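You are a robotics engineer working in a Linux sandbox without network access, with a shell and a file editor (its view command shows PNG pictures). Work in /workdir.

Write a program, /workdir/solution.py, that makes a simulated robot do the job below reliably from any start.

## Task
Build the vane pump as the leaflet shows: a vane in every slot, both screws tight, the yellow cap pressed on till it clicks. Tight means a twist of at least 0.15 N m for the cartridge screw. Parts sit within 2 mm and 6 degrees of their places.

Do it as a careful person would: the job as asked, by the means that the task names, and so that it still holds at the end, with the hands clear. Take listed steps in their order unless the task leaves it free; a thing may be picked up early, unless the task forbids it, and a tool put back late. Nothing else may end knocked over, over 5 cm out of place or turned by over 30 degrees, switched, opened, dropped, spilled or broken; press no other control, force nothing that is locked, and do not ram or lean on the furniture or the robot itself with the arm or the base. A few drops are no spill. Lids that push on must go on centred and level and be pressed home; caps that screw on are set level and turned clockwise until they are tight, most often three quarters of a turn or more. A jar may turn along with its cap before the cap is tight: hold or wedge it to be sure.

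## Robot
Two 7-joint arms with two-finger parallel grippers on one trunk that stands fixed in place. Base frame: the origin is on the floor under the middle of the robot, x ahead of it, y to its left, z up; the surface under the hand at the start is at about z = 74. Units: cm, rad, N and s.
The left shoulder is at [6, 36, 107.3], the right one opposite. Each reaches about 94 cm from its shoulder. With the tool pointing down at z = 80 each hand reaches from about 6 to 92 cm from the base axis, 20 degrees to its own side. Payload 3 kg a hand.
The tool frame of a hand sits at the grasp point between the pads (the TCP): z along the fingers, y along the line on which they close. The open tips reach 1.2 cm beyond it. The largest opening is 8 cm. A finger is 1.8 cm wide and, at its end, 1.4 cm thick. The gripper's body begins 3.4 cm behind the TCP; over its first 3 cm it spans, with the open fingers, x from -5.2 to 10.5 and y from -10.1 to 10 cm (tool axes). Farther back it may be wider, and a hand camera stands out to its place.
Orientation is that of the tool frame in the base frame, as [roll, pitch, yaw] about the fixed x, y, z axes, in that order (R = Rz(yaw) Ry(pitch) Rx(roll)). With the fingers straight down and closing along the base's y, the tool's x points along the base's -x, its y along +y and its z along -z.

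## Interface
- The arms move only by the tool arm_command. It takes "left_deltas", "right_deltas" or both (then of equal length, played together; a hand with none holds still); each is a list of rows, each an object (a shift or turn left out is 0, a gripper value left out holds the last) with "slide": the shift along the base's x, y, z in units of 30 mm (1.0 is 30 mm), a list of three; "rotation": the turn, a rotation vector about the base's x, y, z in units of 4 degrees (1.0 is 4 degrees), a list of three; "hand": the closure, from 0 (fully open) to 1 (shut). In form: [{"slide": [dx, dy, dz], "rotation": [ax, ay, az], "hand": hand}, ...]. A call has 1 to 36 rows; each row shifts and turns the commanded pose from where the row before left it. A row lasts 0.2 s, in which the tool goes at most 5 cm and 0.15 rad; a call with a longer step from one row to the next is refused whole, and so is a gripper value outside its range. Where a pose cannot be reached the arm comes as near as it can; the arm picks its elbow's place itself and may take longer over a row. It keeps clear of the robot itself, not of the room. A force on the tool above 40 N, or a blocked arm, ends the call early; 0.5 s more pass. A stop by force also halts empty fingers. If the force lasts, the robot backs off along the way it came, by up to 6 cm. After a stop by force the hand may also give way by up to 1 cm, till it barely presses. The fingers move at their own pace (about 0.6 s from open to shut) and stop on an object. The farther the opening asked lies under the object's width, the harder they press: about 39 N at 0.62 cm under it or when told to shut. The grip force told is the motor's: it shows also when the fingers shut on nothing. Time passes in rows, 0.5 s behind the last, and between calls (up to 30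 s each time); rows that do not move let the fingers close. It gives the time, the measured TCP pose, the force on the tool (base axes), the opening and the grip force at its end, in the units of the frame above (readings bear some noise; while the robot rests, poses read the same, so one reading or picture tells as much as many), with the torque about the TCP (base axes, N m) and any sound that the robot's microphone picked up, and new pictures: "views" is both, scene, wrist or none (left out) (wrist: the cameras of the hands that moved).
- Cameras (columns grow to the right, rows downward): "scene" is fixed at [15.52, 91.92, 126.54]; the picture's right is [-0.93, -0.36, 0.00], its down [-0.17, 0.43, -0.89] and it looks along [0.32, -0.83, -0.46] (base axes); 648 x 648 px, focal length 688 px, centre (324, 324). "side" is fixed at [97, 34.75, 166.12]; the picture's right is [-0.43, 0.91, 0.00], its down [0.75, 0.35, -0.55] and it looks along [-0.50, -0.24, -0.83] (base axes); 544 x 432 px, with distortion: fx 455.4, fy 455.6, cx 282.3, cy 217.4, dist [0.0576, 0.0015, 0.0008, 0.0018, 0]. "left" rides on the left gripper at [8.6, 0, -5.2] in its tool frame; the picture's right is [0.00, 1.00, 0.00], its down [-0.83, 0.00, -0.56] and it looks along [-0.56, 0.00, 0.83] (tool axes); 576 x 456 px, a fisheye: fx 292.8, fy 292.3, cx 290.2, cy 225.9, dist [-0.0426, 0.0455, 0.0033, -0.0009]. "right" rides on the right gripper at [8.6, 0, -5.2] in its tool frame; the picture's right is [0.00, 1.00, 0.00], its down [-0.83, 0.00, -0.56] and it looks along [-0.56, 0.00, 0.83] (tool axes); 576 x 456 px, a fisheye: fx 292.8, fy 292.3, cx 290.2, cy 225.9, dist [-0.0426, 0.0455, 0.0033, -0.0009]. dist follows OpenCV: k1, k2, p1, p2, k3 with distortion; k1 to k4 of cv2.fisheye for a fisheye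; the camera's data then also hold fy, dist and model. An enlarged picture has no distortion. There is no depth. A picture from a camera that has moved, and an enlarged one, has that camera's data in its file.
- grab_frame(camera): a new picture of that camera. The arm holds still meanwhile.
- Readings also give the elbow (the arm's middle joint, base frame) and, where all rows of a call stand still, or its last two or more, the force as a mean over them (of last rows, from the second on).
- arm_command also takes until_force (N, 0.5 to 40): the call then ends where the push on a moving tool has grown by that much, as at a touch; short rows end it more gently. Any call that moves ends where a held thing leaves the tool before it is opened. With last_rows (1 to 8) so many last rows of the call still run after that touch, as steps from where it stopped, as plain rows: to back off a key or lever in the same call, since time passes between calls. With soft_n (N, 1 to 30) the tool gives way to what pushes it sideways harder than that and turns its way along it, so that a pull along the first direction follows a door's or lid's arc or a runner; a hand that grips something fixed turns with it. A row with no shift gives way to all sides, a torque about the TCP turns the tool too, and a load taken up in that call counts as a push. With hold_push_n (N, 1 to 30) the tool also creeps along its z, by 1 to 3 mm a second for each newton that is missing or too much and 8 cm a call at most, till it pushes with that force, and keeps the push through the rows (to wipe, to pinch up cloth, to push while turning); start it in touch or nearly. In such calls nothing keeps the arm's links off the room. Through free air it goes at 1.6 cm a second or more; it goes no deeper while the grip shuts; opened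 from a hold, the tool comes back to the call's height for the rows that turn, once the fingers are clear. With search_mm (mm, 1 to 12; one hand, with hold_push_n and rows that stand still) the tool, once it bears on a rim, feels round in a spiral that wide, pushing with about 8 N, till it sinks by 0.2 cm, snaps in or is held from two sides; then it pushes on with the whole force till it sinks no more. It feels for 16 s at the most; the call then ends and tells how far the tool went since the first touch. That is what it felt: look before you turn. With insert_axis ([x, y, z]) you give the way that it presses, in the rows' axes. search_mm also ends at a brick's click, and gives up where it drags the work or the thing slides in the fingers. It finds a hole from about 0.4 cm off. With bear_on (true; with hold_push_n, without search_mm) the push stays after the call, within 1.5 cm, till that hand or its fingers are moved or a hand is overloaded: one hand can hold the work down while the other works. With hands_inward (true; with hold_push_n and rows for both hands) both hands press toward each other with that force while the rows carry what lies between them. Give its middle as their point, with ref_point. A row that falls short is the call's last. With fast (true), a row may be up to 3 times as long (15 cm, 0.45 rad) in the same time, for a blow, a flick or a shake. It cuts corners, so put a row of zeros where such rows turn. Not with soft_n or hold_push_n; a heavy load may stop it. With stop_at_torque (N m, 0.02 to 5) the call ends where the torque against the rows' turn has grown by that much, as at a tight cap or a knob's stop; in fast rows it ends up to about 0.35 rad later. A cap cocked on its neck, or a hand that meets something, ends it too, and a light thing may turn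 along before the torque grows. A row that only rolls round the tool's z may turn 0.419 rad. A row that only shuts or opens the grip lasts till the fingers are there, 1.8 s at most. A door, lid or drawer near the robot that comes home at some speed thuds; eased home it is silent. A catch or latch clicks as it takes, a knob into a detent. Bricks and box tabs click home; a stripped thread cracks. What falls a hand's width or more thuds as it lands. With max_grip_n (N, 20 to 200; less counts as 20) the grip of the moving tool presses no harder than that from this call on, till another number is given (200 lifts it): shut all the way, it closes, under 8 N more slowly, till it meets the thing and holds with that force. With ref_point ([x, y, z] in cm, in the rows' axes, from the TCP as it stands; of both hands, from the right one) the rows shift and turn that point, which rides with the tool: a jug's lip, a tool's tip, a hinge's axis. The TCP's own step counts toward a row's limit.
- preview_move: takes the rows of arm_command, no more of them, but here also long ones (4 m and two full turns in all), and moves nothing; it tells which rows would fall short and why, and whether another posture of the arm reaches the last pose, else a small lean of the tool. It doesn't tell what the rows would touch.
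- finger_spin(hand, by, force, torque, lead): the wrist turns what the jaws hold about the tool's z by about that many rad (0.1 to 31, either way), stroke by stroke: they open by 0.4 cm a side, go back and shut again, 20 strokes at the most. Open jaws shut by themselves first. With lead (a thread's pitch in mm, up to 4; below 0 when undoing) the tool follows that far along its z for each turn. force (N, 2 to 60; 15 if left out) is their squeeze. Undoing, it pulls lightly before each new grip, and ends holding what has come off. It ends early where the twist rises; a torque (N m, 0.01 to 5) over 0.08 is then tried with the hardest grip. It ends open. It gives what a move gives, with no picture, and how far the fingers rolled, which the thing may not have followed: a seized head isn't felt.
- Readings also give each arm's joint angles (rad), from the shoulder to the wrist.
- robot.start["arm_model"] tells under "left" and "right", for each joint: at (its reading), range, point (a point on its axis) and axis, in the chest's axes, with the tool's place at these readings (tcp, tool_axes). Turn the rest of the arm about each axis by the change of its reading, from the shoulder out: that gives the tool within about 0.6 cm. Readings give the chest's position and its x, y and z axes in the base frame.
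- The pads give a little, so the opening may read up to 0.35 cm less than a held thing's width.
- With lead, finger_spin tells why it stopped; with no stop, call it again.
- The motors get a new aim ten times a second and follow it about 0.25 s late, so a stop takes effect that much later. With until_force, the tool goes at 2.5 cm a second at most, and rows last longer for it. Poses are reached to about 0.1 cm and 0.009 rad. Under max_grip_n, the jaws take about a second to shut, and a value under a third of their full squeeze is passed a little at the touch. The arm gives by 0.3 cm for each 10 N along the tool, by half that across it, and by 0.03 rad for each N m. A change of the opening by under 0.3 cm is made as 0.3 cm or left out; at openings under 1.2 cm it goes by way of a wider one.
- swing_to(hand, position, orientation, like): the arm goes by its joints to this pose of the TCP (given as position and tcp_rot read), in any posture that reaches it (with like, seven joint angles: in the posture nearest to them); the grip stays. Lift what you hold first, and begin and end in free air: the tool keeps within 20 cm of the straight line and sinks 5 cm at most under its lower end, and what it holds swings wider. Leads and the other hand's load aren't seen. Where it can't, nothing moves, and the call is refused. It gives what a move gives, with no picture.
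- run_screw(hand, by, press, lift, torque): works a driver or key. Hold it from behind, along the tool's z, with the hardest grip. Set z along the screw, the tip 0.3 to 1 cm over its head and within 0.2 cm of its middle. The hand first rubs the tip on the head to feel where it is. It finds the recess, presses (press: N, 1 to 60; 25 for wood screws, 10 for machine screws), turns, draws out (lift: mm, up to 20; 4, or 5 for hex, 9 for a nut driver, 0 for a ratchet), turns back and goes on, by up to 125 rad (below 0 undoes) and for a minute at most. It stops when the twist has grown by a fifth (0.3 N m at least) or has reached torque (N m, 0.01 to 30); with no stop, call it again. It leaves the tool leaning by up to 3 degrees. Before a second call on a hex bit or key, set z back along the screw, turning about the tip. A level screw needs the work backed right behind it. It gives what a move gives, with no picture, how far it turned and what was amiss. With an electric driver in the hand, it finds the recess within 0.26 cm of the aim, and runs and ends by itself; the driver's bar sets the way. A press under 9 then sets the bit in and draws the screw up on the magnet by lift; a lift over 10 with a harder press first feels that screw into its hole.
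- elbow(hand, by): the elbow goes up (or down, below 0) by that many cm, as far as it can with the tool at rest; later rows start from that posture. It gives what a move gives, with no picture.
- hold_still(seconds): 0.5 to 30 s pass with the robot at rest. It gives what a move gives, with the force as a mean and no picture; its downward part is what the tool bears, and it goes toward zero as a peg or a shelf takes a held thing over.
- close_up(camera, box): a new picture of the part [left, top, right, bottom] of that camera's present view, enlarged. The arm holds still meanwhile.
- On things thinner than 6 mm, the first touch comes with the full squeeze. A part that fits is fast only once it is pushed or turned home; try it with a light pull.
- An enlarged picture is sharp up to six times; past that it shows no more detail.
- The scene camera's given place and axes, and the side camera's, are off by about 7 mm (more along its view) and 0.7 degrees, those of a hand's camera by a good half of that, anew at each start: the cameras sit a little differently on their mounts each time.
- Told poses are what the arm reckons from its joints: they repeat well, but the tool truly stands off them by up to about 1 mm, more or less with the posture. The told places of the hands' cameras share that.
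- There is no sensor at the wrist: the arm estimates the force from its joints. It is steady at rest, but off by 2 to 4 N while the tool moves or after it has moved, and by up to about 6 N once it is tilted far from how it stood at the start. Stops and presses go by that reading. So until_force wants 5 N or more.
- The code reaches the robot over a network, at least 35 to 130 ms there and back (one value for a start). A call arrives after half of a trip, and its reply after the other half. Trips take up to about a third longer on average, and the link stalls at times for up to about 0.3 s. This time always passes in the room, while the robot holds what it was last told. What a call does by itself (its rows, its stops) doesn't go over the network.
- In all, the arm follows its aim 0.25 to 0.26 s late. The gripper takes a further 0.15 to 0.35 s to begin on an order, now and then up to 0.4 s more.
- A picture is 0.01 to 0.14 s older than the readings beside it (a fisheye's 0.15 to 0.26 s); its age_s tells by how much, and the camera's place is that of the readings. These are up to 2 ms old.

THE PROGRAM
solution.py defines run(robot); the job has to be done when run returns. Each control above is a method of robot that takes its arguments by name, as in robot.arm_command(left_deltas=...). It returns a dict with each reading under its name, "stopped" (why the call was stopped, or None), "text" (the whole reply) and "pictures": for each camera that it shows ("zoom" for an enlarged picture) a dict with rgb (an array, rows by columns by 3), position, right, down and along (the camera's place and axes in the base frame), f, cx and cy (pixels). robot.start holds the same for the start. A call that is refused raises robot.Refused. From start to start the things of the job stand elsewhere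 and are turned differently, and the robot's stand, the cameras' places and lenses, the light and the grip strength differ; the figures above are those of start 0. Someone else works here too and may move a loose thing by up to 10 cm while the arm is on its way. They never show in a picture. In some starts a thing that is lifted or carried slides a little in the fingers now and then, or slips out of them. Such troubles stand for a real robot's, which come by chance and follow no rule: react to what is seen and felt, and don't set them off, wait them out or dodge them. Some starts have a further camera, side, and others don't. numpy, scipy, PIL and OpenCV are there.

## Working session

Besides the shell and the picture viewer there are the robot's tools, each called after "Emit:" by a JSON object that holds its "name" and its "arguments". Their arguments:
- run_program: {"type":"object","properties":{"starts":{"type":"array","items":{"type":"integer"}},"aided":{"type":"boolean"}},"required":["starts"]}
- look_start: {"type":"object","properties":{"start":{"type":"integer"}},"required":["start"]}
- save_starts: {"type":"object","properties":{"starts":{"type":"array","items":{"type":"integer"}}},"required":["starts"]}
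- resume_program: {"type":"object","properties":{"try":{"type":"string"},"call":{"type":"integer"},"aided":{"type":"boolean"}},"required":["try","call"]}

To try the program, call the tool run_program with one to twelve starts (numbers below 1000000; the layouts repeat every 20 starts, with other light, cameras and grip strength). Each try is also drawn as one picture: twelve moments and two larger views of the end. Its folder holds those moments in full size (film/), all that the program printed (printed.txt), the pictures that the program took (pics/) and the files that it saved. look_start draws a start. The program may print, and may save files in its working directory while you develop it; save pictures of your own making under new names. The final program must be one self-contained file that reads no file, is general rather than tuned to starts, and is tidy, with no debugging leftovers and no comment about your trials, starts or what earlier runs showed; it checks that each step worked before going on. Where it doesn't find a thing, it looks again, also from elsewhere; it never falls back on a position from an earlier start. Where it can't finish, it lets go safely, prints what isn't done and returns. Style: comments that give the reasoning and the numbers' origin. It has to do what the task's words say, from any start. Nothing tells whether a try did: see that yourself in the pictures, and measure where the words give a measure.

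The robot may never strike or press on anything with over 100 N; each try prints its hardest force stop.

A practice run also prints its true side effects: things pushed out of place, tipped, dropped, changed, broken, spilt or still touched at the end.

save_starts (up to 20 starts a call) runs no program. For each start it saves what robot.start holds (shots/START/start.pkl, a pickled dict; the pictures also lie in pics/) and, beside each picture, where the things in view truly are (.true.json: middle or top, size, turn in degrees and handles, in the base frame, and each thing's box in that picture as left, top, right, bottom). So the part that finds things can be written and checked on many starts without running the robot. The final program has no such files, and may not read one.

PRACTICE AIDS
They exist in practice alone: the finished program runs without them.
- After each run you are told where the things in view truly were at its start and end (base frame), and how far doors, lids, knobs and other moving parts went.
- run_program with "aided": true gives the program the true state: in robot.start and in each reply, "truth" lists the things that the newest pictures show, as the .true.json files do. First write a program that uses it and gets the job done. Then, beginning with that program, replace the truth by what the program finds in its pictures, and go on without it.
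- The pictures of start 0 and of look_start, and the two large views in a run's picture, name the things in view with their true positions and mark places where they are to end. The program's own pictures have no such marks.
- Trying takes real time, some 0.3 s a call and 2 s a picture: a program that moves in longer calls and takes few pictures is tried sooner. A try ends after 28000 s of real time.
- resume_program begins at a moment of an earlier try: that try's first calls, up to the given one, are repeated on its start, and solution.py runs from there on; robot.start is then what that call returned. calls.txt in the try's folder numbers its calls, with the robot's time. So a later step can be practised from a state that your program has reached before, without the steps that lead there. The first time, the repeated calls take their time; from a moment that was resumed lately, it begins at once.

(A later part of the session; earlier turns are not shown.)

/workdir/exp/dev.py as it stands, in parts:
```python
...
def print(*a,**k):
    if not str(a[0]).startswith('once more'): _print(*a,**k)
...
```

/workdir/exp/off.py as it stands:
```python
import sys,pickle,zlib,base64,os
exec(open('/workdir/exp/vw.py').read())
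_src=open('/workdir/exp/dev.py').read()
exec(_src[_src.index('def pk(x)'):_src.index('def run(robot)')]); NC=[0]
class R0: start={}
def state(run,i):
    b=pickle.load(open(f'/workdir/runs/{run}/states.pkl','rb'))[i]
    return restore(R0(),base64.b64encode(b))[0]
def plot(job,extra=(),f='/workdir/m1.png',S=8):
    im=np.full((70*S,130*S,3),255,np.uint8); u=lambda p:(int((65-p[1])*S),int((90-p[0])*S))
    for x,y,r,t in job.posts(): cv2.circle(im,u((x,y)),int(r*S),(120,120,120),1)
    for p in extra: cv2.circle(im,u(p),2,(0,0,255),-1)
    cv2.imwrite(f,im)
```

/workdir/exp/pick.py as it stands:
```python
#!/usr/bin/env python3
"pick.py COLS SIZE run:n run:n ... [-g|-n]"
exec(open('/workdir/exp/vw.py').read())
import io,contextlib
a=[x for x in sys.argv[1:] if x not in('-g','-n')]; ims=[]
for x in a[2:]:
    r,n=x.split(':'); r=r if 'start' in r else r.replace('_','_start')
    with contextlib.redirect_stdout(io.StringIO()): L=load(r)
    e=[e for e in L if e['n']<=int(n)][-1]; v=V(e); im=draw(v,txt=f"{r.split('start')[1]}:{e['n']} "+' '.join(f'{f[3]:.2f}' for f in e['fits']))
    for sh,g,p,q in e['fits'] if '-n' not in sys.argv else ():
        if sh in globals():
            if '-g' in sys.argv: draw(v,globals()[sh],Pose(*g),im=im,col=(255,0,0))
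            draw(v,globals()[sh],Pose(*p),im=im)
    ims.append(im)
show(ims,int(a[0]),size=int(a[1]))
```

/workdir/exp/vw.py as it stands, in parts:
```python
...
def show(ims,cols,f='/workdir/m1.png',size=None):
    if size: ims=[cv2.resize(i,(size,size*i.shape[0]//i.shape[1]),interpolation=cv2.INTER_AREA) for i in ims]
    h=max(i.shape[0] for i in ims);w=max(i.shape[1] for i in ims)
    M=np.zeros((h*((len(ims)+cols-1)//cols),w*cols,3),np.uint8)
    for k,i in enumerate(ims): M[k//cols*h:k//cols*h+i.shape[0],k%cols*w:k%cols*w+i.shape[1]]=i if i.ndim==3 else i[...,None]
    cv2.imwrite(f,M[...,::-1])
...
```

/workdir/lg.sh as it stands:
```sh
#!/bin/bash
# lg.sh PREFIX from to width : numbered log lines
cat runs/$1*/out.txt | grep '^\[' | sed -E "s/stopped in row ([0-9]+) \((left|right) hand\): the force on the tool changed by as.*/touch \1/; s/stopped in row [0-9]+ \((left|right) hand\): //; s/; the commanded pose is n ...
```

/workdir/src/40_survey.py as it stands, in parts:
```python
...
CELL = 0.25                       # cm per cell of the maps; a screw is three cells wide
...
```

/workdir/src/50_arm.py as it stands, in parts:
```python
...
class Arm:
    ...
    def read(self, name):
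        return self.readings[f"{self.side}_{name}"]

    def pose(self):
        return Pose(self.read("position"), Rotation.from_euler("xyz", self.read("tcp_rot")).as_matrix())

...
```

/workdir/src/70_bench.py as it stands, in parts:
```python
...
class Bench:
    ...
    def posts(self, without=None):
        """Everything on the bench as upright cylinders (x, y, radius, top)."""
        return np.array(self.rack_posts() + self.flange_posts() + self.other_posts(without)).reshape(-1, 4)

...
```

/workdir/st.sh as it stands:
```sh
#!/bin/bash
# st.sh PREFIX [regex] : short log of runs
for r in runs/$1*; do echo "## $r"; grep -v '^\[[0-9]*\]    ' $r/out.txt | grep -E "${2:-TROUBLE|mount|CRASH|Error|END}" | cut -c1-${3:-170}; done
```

```bash
cd /workdir; for s in 26 27 28 33; do ./st.sh 029_start$s '===|TROUBLE|DROP|take|set_down|found|CRASH|seated' 125 | awk '{k=$0; sub(/^\[[0-9]*\]/,"",k); if(k!=p)print; p=k}' | head -22; done
```

```text
## runs/029_start26
[0] === step 0 finding the parts sim 0.0 real 0
[87] === step 1 pin sim 151.6 real 173
[87]  take pin exactly right cost 0.4 yaw 0.62 tilt 0.00 w 0.70
[109]  seated pin True
[109] === step 2 pin sim 185.5 real 209
[109]  take pin exactly right cost 0.6 yaw 0.62 tilt 0.00 w 0.70
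[118] DROP lift pin [ 31.93 -17.86  82.1 ]
[118] TROUBLE the pin didn't come up
[184]  found pin roughly  [ 31.38 -19.39  74.4 ] y62.9 l90.0
[184] TROUBLE no hand gets at the pin
[185] === END sim 294.0 real 326
## runs/029_start27
[0] === step 0 finding the parts sim 0.0 real 0
[87] === step 1 pin sim 142.3 real 154
[87]  take pin exactly right cost 0.5 yaw 0.94 tilt 0.00 w 0.70
[98] DROP lift pin [31.98 -8.33 82.02]
[98] TROUBLE the pin didn't come up
[167] TROUBLE stopped in row 19 (right hand): the force on the tool passed its limit at 40 N (the readings are from after the
[238] TROUBLE stopped in row 18 (right hand): the force on the tool passed its limit at 40 N (the readings are from after the
[465] TROUBLE stopped in row 19 (right hand): the force on the tool passed its limit at 70 N (the readings are from after the
[539] TROUBLE stopped in row 18 (right hand): the force on the tool passed its limit at 40 N (the readings are from after the
[607] TROUBLE stopped in row 19 (right hand): the force on the tool passed its limit at 40 N (the readings are from after the
[679] TROUBLE stopped in row 19 (right hand): the force on the tool passed its limit at 41 N (the readings are from after the
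[753] TROUBLE stopped in row 18 (right hand): the force on the tool passed its limit at 40 N (the readings are from after the
[753] === END sim 1134.4 real 1085
## runs/029_start28
[0] === step 0 finding the parts sim 0.0 real 0
[51] TROUBLE the part to measure the camera on wasn't seen
[139] === step 1 pin sim 223.8 real 238
[139]  take pin exactly left cost 1.4 yaw -0.95 tilt 0.00 w 0.70
[161]  seated pin True
[161] === step 2 pin sim 254.4 real 269
[161]  take pin exactly left cost 2.0 yaw -0.95 tilt 0.00 w 0.70
[172] DROP lift pin [ 41.98 -27.81  82.19]
[172] TROUBLE the pin didn't come up
[252]  found pin roughly  [ 41.49 -29.43  74.4 ] y65.2 l90.0
[252] TROUBLE no hand gets at the pin
[253] === END sim 401.2 real 402
## runs/029_start33
[0] === step 0 finding the parts sim 0.0 real 0
[87] === step 1 pin sim 143.3 real 154
[87]  take pin exactly right cost 0.4 yaw 0.62 tilt 0.00 w 0.70
[99] DROP carry pin [47.88  7.2  87.84]
[99] TROUBLE dev drop
[110]  seated pin False
[172]  found pin exactly  [ 35.25 -14.77  74.4 ] y117.3 l90.0
[172] TROUBLE no hand gets at the pin
[173] === END sim 278.0 real 289
```

```bash
cd /workdir && ./st.sh 029_start26 'guess|strays' 130 | head -14; ./lg.sh 029_start27 150 168 150 14; ./st.sh 029_start29 'DROP|guess|found|TROUBLE|set_d' 120 | head -24;  ./lg.sh 029_start28 30 52 110 60 | grep -E 'locate|TROU' | awk '{print $1,$2,$4,$5,$6,$NF}' | head -24
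```

```text
## runs/029_start26
[122]   guess#122 pin racked=False mid=[ 31.98 -17.87  75.9 ] lean=0 q=1.00 cover=0.74
[122]   guess#122 pin racked=False mid=[ 32.91 -16.64  74.4 ] lean=90 q=0.34 cover=0.23
[122]   guess#122 pin racked=False mid=[ 31.77 -17.99  78.25] lean=0 q=0.69 cover=0.57
[122]   guess#122 pin racked=False mid=[ 32.52 -17.86  76.75] lean=90 q=0.25 cover=0.17
[122]   guess#122 pin racked=True mid=[ 31.94 -17.89  76.5 ] lean=0 q=0.98 cover=0.71
[125]   guess#125 pin racked=False mid=[ 31.98 -17.87  75.9 ] lean=0 q=0.75 cover=0.21
[125]   guess#125 pin racked=False mid=[ 31.77 -17.99  78.25] lean=0 q=0.47 cover=0.15
[125]   guess#125 pin racked=True mid=[ 31.94 -17.89  76.5 ] lean=0 q=0.96 cover=0.19
[125]  strays#122 [(32.2, -17.7)]
[128]  strays#128 [(20.4, -12.1), (21.4, -11.4), (32.2, -17.7)]
[131]   guess#131 pin racked=False mid=[ 19.79 -12.61  75.9 ] lean=0 q=0.38 cover=0.37
[131]   guess#131 pin racked=False mid=[21.03 -9.51 74.4 ] lean=90 q=0.40 cover=0.46
[131]  strays#131 []
[150] l n8 t=231.1 p=[25. 4.01 83.88] e=[ 0.05 0.12 -0.11] r=[ 1 2 -3] F=[0.1, -0.7, -1.6] o=8.0
[152] locate#152 PIN [22.11 8.71 74. ] y0.0 l0.0 d=[ 0.05 -0.07 0. ] q=0.38
[152] guess#152 pin racked=False mid=[22.11 8.71 75.9 ] lean=0 q=0.38 cover=0.38
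[152] locate#152 PIN [19.18 11.37 74.4 ] y-16.4 l90.0 d=[-0.98 2.59 0. ] q=0.29
[152] guess#152 pin racked=False mid=[21.01 10.84 74.4 ] lean=90 q=0.29 cover=0.48
[152] strays#152 []
[153] l n10 t=235.9 p=[54.07 11.33 83.92] e=[ 0.12 0.18 -0.07] r=[-6 1 -2] F=[1.5, -0.4, -1.5] o=8.0
[155] locate#155 PIN [47.05 13.51 74. ] y0.0 l0.0 d=[-1.86 -0.25 0. ] q=0.21
[155] guess#155 pin racked=False mid=[47.05 13.51 75.9 ] lean=0 q=0.21 cover=0.40
[155] locate#155 PIN [49.2 10.64 74.4 ] y125.3 l90.0 d=[ 2.19 -3.12 0. ] q=0.26
[155] guess#155 pin racked=False mid=[48.1 12.19 74.4 ] lean=90 q=0.26 cover=0.57
[155] strays#155 []
[156] l n9 t=240.6 p=[26.71 14.73 83.89] e=[ 0.05 0.1 -0.1 ] r=[-1 -3 -3] F=[-0.4, -0.6, -0.3] o=8.0
[158] locate#158 PIN [21.04 17.15 74. ] y0.0 l0.0 d=[-1.67 -1.56 0. ] q=0.04
## runs/029_start29
[102] DROP carry pin [ 52.9  -23.22  84.03]
[102] TROUBLE dev drop
[106]   guess#106 pin racked=False mid=[ 54.78 -24.56  75.9 ] lean=0 q=0.13 cover=0.42
[106]   guess#106 pin racked=False mid=[ 54.88 -24.94  74.4 ] lean=90 q=0.18 cover=0.54
[112]   guess#112 pin racked=False mid=[ 44.88 -18.95  75.9 ] lean=0 q=0.27 cover=0.44
[112]   guess#112 pin racked=False mid=[ 45.11 -20.31  74.4 ] lean=90 q=0.57 cover=0.74
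[115]   guess#115 pin racked=False mid=[ 45.11 -20.31  74.4 ] lean=90 q=0.83 cover=0.54
[115]  found pin exactly  [ 45.53 -22.16  74.4 ] y102.8 l90.0
[126] DROP lift pin [ 44.78 -18.7   79.56]
[126] TROUBLE the pin didn't come up
[130]   guess#130 pin racked=False mid=[ 45.55 -22.44  75.9 ] lean=0 q=0.33 cover=0.02
[130]   guess#130 pin racked=False mid=[ 45.15 -20.22  74.4 ] lean=90 q=0.78 cover=0.73
[133]   guess#133 pin racked=False mid=[ 45.15 -20.22  74.4 ] lean=90 q=0.74 cover=0.58
[133]  found pin exactly  [ 45.59 -22.07  74.4 ] y103.4 l90.0
[145]  set_down [48. -4. 74.] y58.4 l0.0 tilt -0.71
[152]   guess#152 pin racked=False mid=[47.94 -3.96 75.9 ] lean=0 q=0.90 cover=0.86
[152]   guess#152 pin racked=False mid=[47.96 -5.41 74.4 ] lean=90 q=0.34 cover=0.17
[155]   guess#155 pin racked=False mid=[47.94 -3.96 75.9 ] lean=0 q=0.93 cover=0.18
[191]   guess#191 pin racked=False mid=[58.87 -4.44 75.9 ] lean=0 q=0.45 cover=0.65
[191]   guess#191 pin racked=False mid=[59.28 -4.83 74.4 ] lean=90 q=0.27 cover=0.24
[191]   guess#191 pin racked=False mid=[58.98 -4.27 77.4 ] lean=0 q=0.44 cover=0.68
[191]   guess#191 pin racked=False mid=[59.36 -4.63 75.9 ] lean=90 q=0.29 cover=0.23
[194]   guess#194 pin racked=False mid=[ 64.4  -11.31  75.9 ] lean=0 q=0.32 cover=0.25
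[33] locate#33 [ 58.23 -17.84 q=0.84
[33] locate#33 [ 58.23 -17.85 q=0.84
[33] locate#33 [ 58.23 -17.84 q=0.84
[33] locate#33 [ 57.96 -17.51 q=0.35
[33] locate#33 [ 58.23 -17.85 q=0.84
[36] locate#36 [ 58.18 -17.89 q=0.81
[36] locate#36 [ 58.18 -17.89 q=0.82
[36] locate#36 [ 58.17 -17.89 q=0.82
[39] locate#39 [ 57.98 -17.94 q=0.85
[39] locate#39 [ 57.98 -17.94 q=0.85
[39] locate#39 [ 57.98 -17.94 q=0.86
[42] locate#42 [ 57.58 -18.8 q=0.02
[42] locate#42 [ 58.03 -18.63 q=0.01
[42] locate#42 [ 60.43 -15.67 q=0.21
[45] locate#45 [ 56.48 -15.81 q=0.01
[45] locate#45 [ 56.86 -16.41 q=0.00
[45] locate#45 [ 56.81 -16.7 q=0.01
[48] locate#48 [ 57.97 -18.42 q=0.01
[48] locate#48 [ 57.97 -18.03 q=0.01
[48] locate#48 [ 56.83 -15.57 q=0.02
[51] locate#51 [ 58.2 -20.04 q=0.02
[51] locate#51 [ 57.93 -20.1 q=0.02
[51] locate#51 [ 58.66 -19.87 q=0.02
[51] TROUBLE part to measure seen
```

```bash
cd /workdir && grep -B4 -A1 'passed its limit' runs/029_start27/out.txt | grep -E '^\[[0-9]+\]    ' | cut -c1-190 | head -9; grep -E 'leaflet|stock' runs/029_start27/out.txt | cut -c1-150;  ./lg.sh 029_start27 128 146 400 60 | grep strays; ls runs/029_start27/film | head -20; ./st.sh 029_start30 '===|TROUBLE|DROP|take|set_down|found|CRASH|seated' 125 | tail -32
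```

```text
[165]    l arm_ n6  t=252.8 p=[ 41.67  18.27 110.92] e=[ 0.02  0.1  -0.08] r=[-2 -7 -4] F=[-0.6, -0.1, -1.1] Tz=-0.16 o=8.0 g=0.2
[166]    l arm_ n12  t=255.9 p=[ 32.02  62.11 110.89] e=[ 0.02  0.11 -0.11] r=[-1 -4 -1] F=[-0.4, 0.9, -1.5] Tz=0.02 o=8.0 g=0.1
[167]    r arm_ n22  t=260.1 p=[ 72.47 -51.08  89.85] e=[-10.15  -9.8    5.86] r=[  68    8 -568] F=[-1.8, 1.2, 0.2] Tz=0.28 o=0.0 g=0.1 STOP stopped in row 19 (right hand): the force on the
[168]    r arm_ n19  t=264.4 p=[35.77 -4.28 85.45] e=[-0.1  -0.11  0.06] r=[ 2  9 -1] F=[0.2, 0.8, 0.6] Tz=0.01 o=0.0 g=0.0
[236]    l arm_ n7  t=354.6 p=[ 48.73  41.06 111.03] e=[ 0.05 -0.2   0.03] r=[-1 -3  0] F=[-0.6, -0.2, -0.5] Tz=-0.04 o=8.0 g=0.0
[237]    l arm_ n7  t=356.5 p=[ 31.93  61.76 111.05] e=[-0.07 -0.24  0.05] r=[-4 -3  4] F=[0.3, -0.3, -0.3] Tz=-0.07 o=8.0 g=0.0
[238]    r arm_ n22  t=360.7 p=[ 72.48 -51.16  89.85] e=[-10.14  -9.73   5.86] r=[  69    6 -574] F=[-3.0, 0.9, 2.0] Tz=0.22 o=0.0 g=0.2 STOP stopped in row 18 (right hand): the force on the
[239]    r arm_ n19  t=365.8 p=[35.7  -4.23 85.43] e=[-0.17 -0.06  0.04] r=[ 7 10 -7] F=[0.4, -0.3, 0.4] Tz=-0.06 o=0.0 g=0.0
[308]    l arm_ n6  t=468.6 p=[ 41.76  17.91 111.02] e=[-0.01 -0.    0.02] r=[ 5 -3 -8] F=[-2.3, -1.9, -1.4] Tz=-0.02 o=8.0 g=0.1
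[30]  stock body(44.7,10.9)0.69 rack(41.9,36.4)0.99 rack(31.2,-14.9)0.99 rack(33.2,36.4)0.98 key(42.4,-23.9)0.98 plate(57.8,11.8)1.00 ring(43.9,-5.7)0
[30]  leaflet [67.5  3.5 74. ] y4.0 l0.0
[74]  stock body(44.9,6.5)0.72 rack(42.0,36.1)0.99 rack(32.0,-15.2)0.99 rack(33.2,36.1)0.98 key(43.0,-24.0)0.99 plate(57.8,11.5)1.00 ring(44.6,-6.0)0.
[74]  leaflet [68.   2.5 74. ] y6.0 l0.0
[138] strays#114 [(22.7, 18.7)]
[138] strays#117 [(48.9, 13.8)]
[138] strays#120 []
[138] strays#123 [(22.1, 8.8), (44.8, 18.0), (48.4, 14.2)]
[138] strays#129 [(22.4, -21.8)]
[138] strays#132 [(83.9, -57.2), (84.8, -46.5)]
[138] strays#135 [(44.9, 17.8)]
[138] strays#138 [(22.6, -8.6), (41.5, 5.7), (44.9, 17.7)]
[141] strays#141 []
[144] strays#144 []
00_0s.png
01_42s.png
02_84s.png
03_140s.png
04_194s.png
05_275s.png
06_387s.png
07_535s.png
08_700s.png
09_860s.png
10_1006s.png
11_1140s.png
[595]  found ring exactly  [33.45  6.82 74.  ] y21.6 l0.0
[595]  take ring exactly right cost 0.8 yaw 1.95 tilt 0.00 w 1.25
[611] TROUBLE the ring has shifted in the fingers
[611]  set_down [51. 14. 74.] y0.0 l0.0 tilt 0.00
[624]  found ring exactly  [50.96 13.97 74.  ] y-0.8 l0.0
[624]  take ring exactly left cost 0.3 yaw -1.58 tilt 0.00 w 1.25
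[648]  seated ring True
[648] === step 4 rotor sim 1027.7 real 956
[654]  found rotor exactly  [63.26 46.62 74.  ] y50.2 l0.0
[654]  take rotor exactly left cost 0.2 yaw -0.38 tilt 0.00 w 5.35
[664] TROUBLE stopped in row 6 (left hand): the held thing left the tool; the commanded pose is now the measured one
[665]  set_down [51. 14. 74.] y45.0 l0.0 tilt 0.00
[712]  found rotor exactly  [64.36 39.86 74.  ] y41.2 l0.0
[712]  take rotor exactly left cost 0.2 yaw -0.54 tilt 0.00 w 5.35
[736]  seated rotor True
[736] === step 5 vane sim 1147.0 real 1057
[736]  take vane exactly left cost 2.2 yaw -1.57 tilt 0.00 w 0.35
[746] DROP carry vane [48.48  0.09 86.65]
[746] TROUBLE dev drop
[752]  found vane exactly  [49.63 -0.38 80.  ] y168.4 l90.0
[752]  take vane exactly left cost 4.1 yaw -1.77 tilt 0.00 w 1.14
[755] TROUBLE the vane isn't where it was seen
[770]  found vane exactly  [48.37  3.67 74.  ] y159.0 l0.0
[770] TROUBLE no hand gets at the vane
[771] TROUBLE no hand gets at the vane
[771] TROUBLE no hand gets at the vane
[771] TROUBLE no hand gets at the vane
[771] TROUBLE no hand gets at the vane
[771] TROUBLE no hand gets at the vane
[771] TROUBLE no hand gets at the vane
[771] TROUBLE no hand gets at the vane
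[771] === END sim 1204.8 real 1110
```

View /workdir/runs/029_start27/film.png

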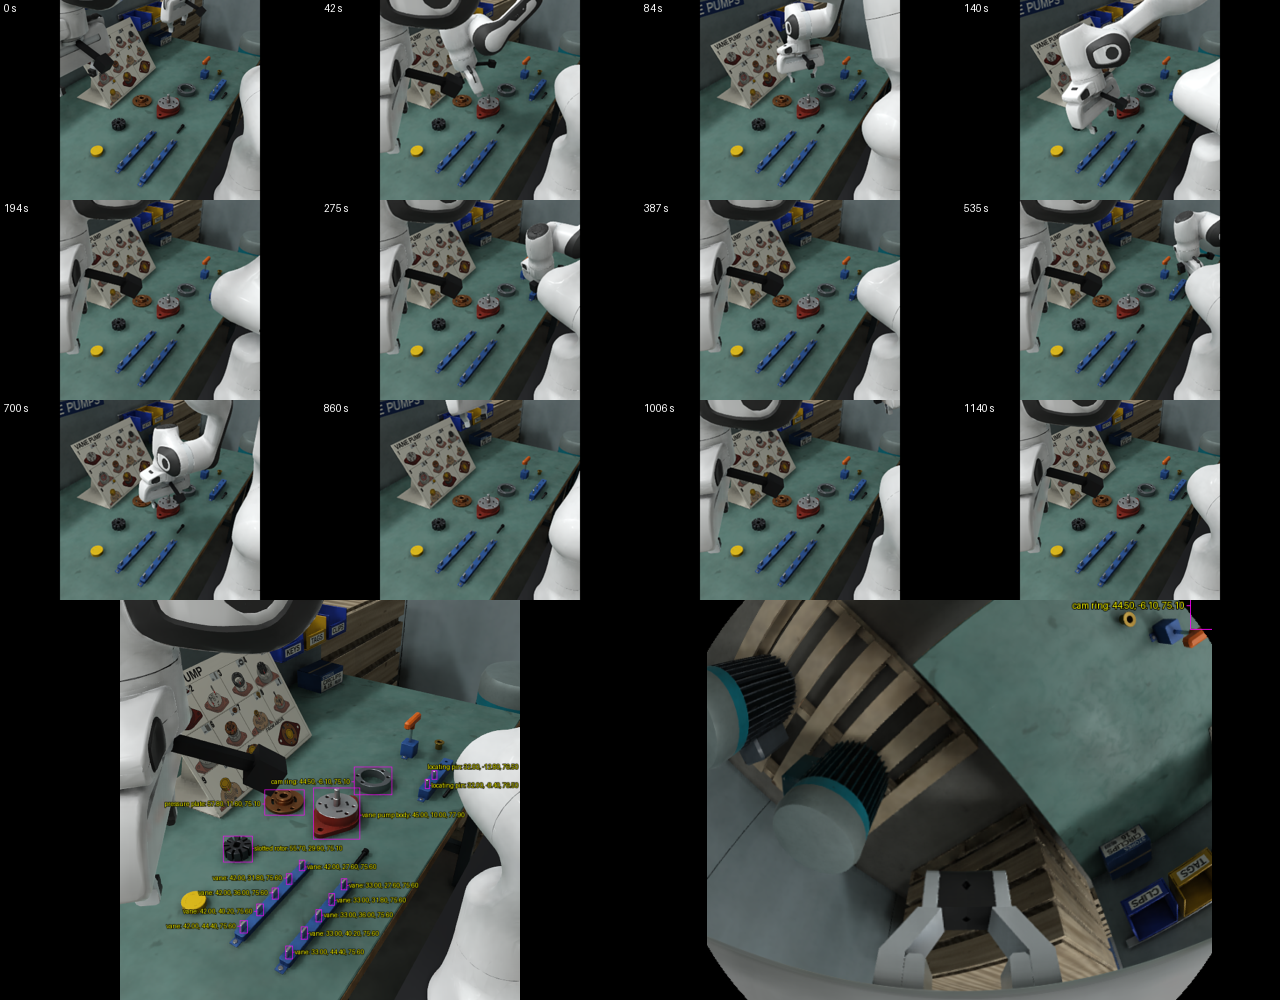

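```bash
cd /workdir; cat > /tmp/a.py <<'E'
exec(open('/workdir/exp/off.py').read())
ims=[]
for r in [f'028_start{s}' for s in range(22,26)]+[f'029_start{s}' for s in range(26,34)]:
    j=state(r,1); im=np.dstack([j.bare*200]*3).astype(np.uint8)
    u=lambda p:(int((p[1]+70)/CELL),int((p[0]-15)/CELL))
    for x,y,rr,t in j.posts(): cv2.circle(im,u((x,y)),max(int(rr/CELL),1),(255,0,0),1)
    rows=np.flatnonzero(j.bare.mean(axis=1)>.15); print(r,'edges',15+rows[0]*CELL,15+rows[-1]*CELL,'leaflet',j.leaflet and j.leaflet.p[:2],'parts x',max(p.pose.p[0] for p in j.parts).round(), 'y',min(p.pose.p[1] for p in j.parts).round(),max(p.pose.p[1] for p in j.parts).round())
    ims.append(im[::-1,::-1].copy())
show(ims,3,size=500)
E
python3 /tmp/a.py
```

```text
028_start22 edges 27.75 92.75 leaflet [73.5  7.5] parts x 60.0 y -34.0 40.0
028_start23 edges 22.75 92.75 leaflet [69.   7.5] parts x 59.0 y -34.0 34.0
028_start24 edges 22.75 92.75 leaflet [68.5 20.5] parts x 67.0 y -32.0 44.0
028_start25 edges 48.0 93.0 leaflet None parts x 79.0 y -34.0 41.0
029_start26 edges 22.75 92.75 leaflet [68.  1.] parts x 65.0 y -33.0 46.0
029_start27 edges 22.75 93.0 leaflet [68.   2.5] parts x 58.0 y -31.0 44.0
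029_start28 edges 33.0 92.75 leaflet [78.5  6.5] parts x 65.0 y -39.0 39.0
029_start29 edges 38.0 92.75 leaflet [ 79. -22.] parts x 78.0 y -44.0 31.0
029_start30 edges 22.75 92.75 leaflet [70.  1.] parts x 89.0 y -29.0 59.0
029_start31 edges 33.0 92.75 leaflet [79. -1.] parts x 72.0 y -44.0 29.0
029_start32 edges 48.0 92.5 leaflet None parts x 85.0 y -36.0 34.0
029_start33 edges 22.75 93.0 leaflet [68.5  9.5] parts x 60.0 y -41.0 49.0
```

View /workdir/m1.png

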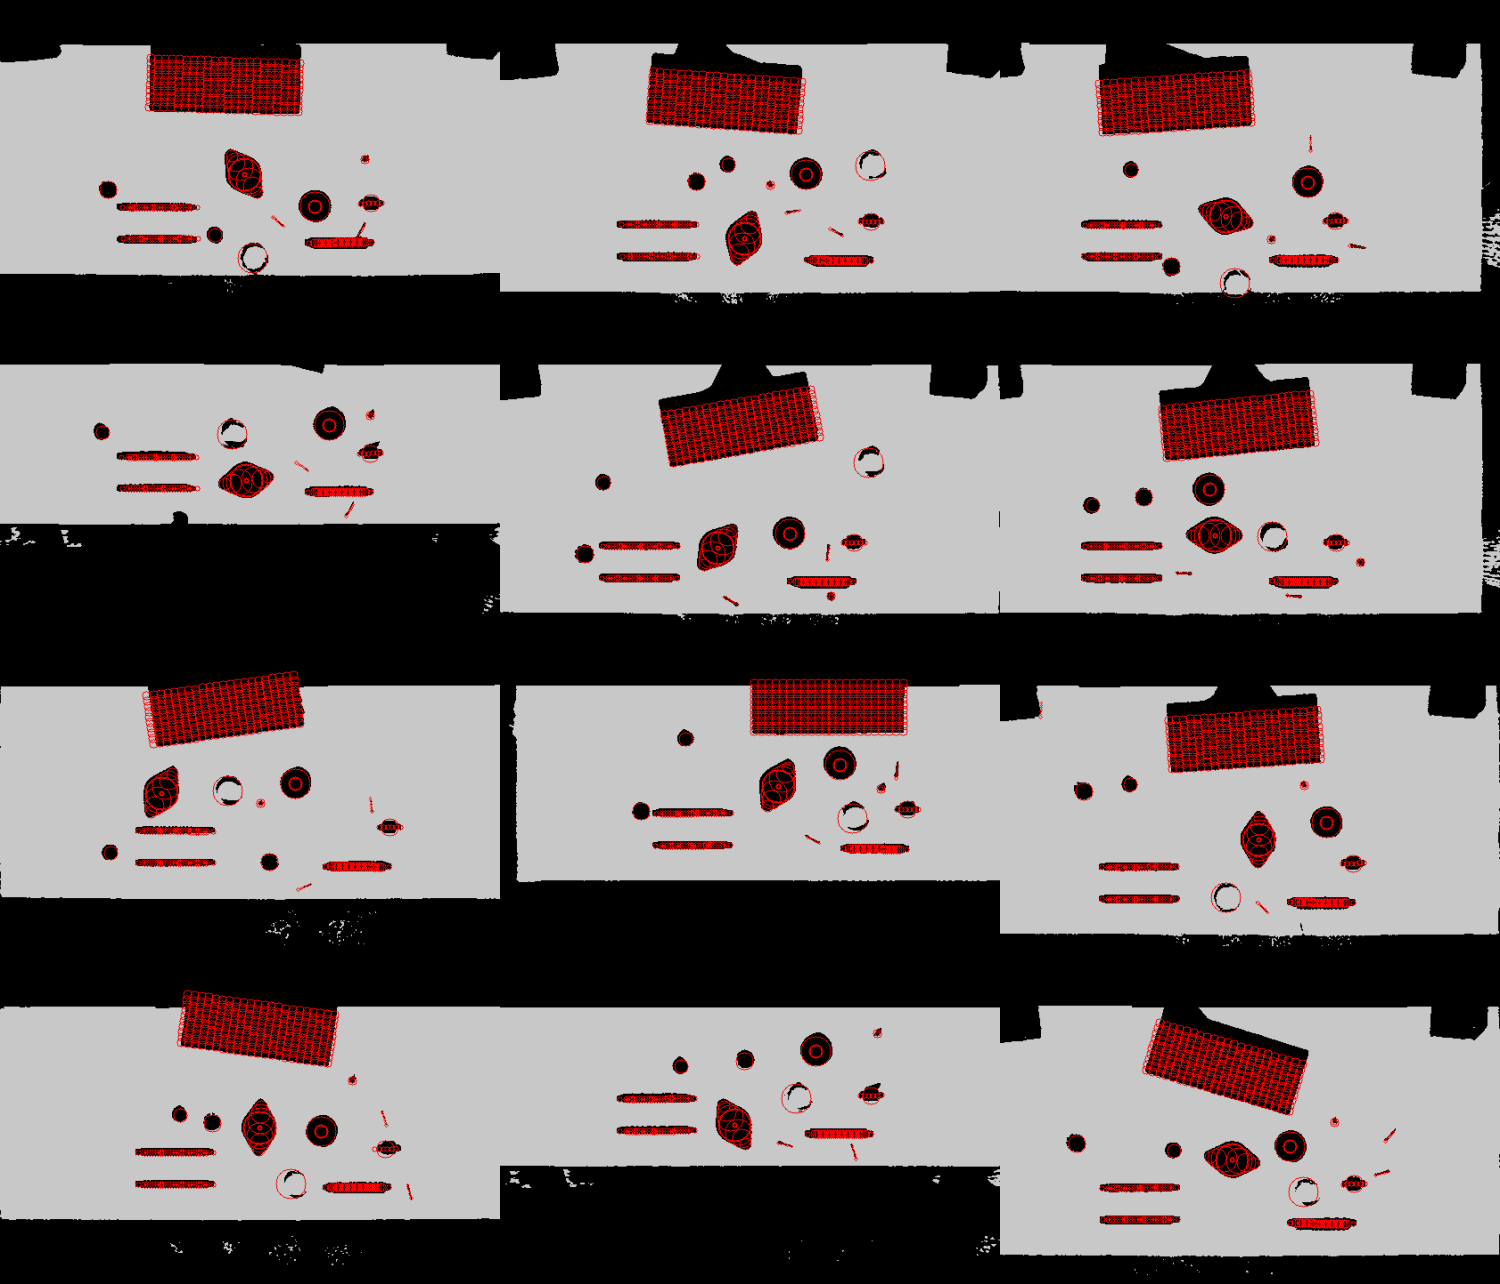

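```bash
cd /workdir && cat exp/o5.py; ./lg.sh 029_start30 595 611 130 60 | tail -9;  python3 exp/pick.py 4 400 029_30:605 029_30:611 029_30:749 029_30:752 029_30:755 029_30:767 029_33:169 029_33:172
```

```text
exec(open('/workdir/exp/off.py').read())
def old(run,i):
    S=pickle.loads(zlib.decompress(pickle.load(open(f'/workdir/runs/{run}/states.pkl','rb'))[i]))
    R0.start=S['readings']; job=Job(R0()); J=S['job']
    job.pump=up(J['pump']); job.bare=J['bare'][1]; job.racks=[up(s[1][3]) for s in J['racks'][1]]; job.fitted=up(J['fitted'])
    for p in J['parts'][1]:
        d={k:up(v) for k,v in p[1].items()}; job.parts.append(Part(d['name'],d['pose'],d['home'] is not None or d['name']=='key','exactly'))
        if d['name']=='key': job.holder=d['pose']
    return job
tl=lambda t:np.arcsin(t.R[2,0])
def goals(job,name):
    st=[s for s in job.steps() if s[0]==name]
    if not st: return [standing(job.pump.out((DECK+HEAD)*UP),y) for y in ROUND_ABOUT],0
    return [job.pump*st[0][2][1]*standing((0,0,0),y) for y in ((0,PI) if KINDS[name].shape.period else ROUND_ABOUT)],STEPS[name].free
def chain(job,part):
    g,free=goals(job,part.name); txt=[]; t0=time.time()
    for _ in range(4):
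        posts=job.posts(part)
        plan=job.plan(job.picks(part,posts),g,posts,free) if part.known=='exactly' and (part.upright or part.name=='screw') else None
        try: _,pick,goal=plan or job.plan_relay(part,g,free)
        except Trouble as e: txt.append('FAIL'); break
        txt.append(f"{pick.arm.side[0]}{tl(pick.grip.tool):.2f}>{tl(goal*pick.held.inverse()):.2f} w{pick.grip.width:.2f}"+('' if plan else f" ({goal.p[0]:.0f},{goal.p[1]:.0f},l{goal.lean:.2f})"))
        if plan: break
        part.known='exactly'
        if goal.lean<.4: part.pose=standing(goal.p,goal.yaw)
        else:
            r=min(part.rests(),key=lambda r:abs(r.lean-goal.lean)+.1*abs(abs(r.R[2,0])-abs(goal.R[2,0]))); part.pose=goal; part.pose=standing(at_height(part.middle(),TABLE),part.bearing())*r
    return ' | '.join(txt)+f' {time.time()-t0:.1f}s'
if __name__=='__main__':
    rng=np.random.default_rng(0)
    for name in('vane','pin','bush','screw','key'):
        job=old('023_start15',dict(vane=5,pin=1).get(name,16))
        for k,rest in enumerate(Part(name,Pose()).rests()):
          for xy in((50,-5),(43.6,12)) if name=='vane' else ((50,-5),):
            p=Part(name,standing([*xy,TABLE],rng.uniform(0,6.3) if xy[0]==50 else PI/2)*rest,known='exactly'); print(name,k,xy,chain(job,p))
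    for s in(14,12):
        job=old(f'023_start{s}',1)
        for p in job.parts[:]:
            if p.name=='screw': print(s,p.name,p.pose.p[:2].round(),chain(job,p))
[603] r n1 t=963.7 p=[29.92 5.41 76.37] e=[ 0.03 -0.05 0.07] r=[ 0 -1 -4] F=[-0.2, -1.0, 0.5] o=2.42
[604] r n1 t=964.9 p=[29.93 5.42 76.36] e=[ 0.04 -0.04 0.06] r=[ 2 0 -3] F=[-0.3, -0.2, 0.2] o=1.36
[606] height#606 RING rise=0.00 q=0.79
[607] r n4 {uf25} t=968.4 p=[29.85 5.38 80.37] e=[-0.04 -0.08 0.07] r=[-2 5 -4] F=[-0.1, -1.1, -6.5] o=1.36
[608] r n7 t=970.5 p=[45.86 2.51 86.91] e=[-0.03 -0.03 0.04] r=[ 5 3 -2] F=[-1.7, 0.6, -6.5] o=1.36
[610] locate#610 BODY [49.45 -2.53 73.97] y178.0 l0.1 d=[-0.01 0. -0.03] q=0.83
[611] height#611 RING rise=-0.50 q=0.43
[611] TROUBLE the ring has shifted in the fingers
[611] set_down [51. 14. 74.] y0.0 l0.0 tilt 0.00
```

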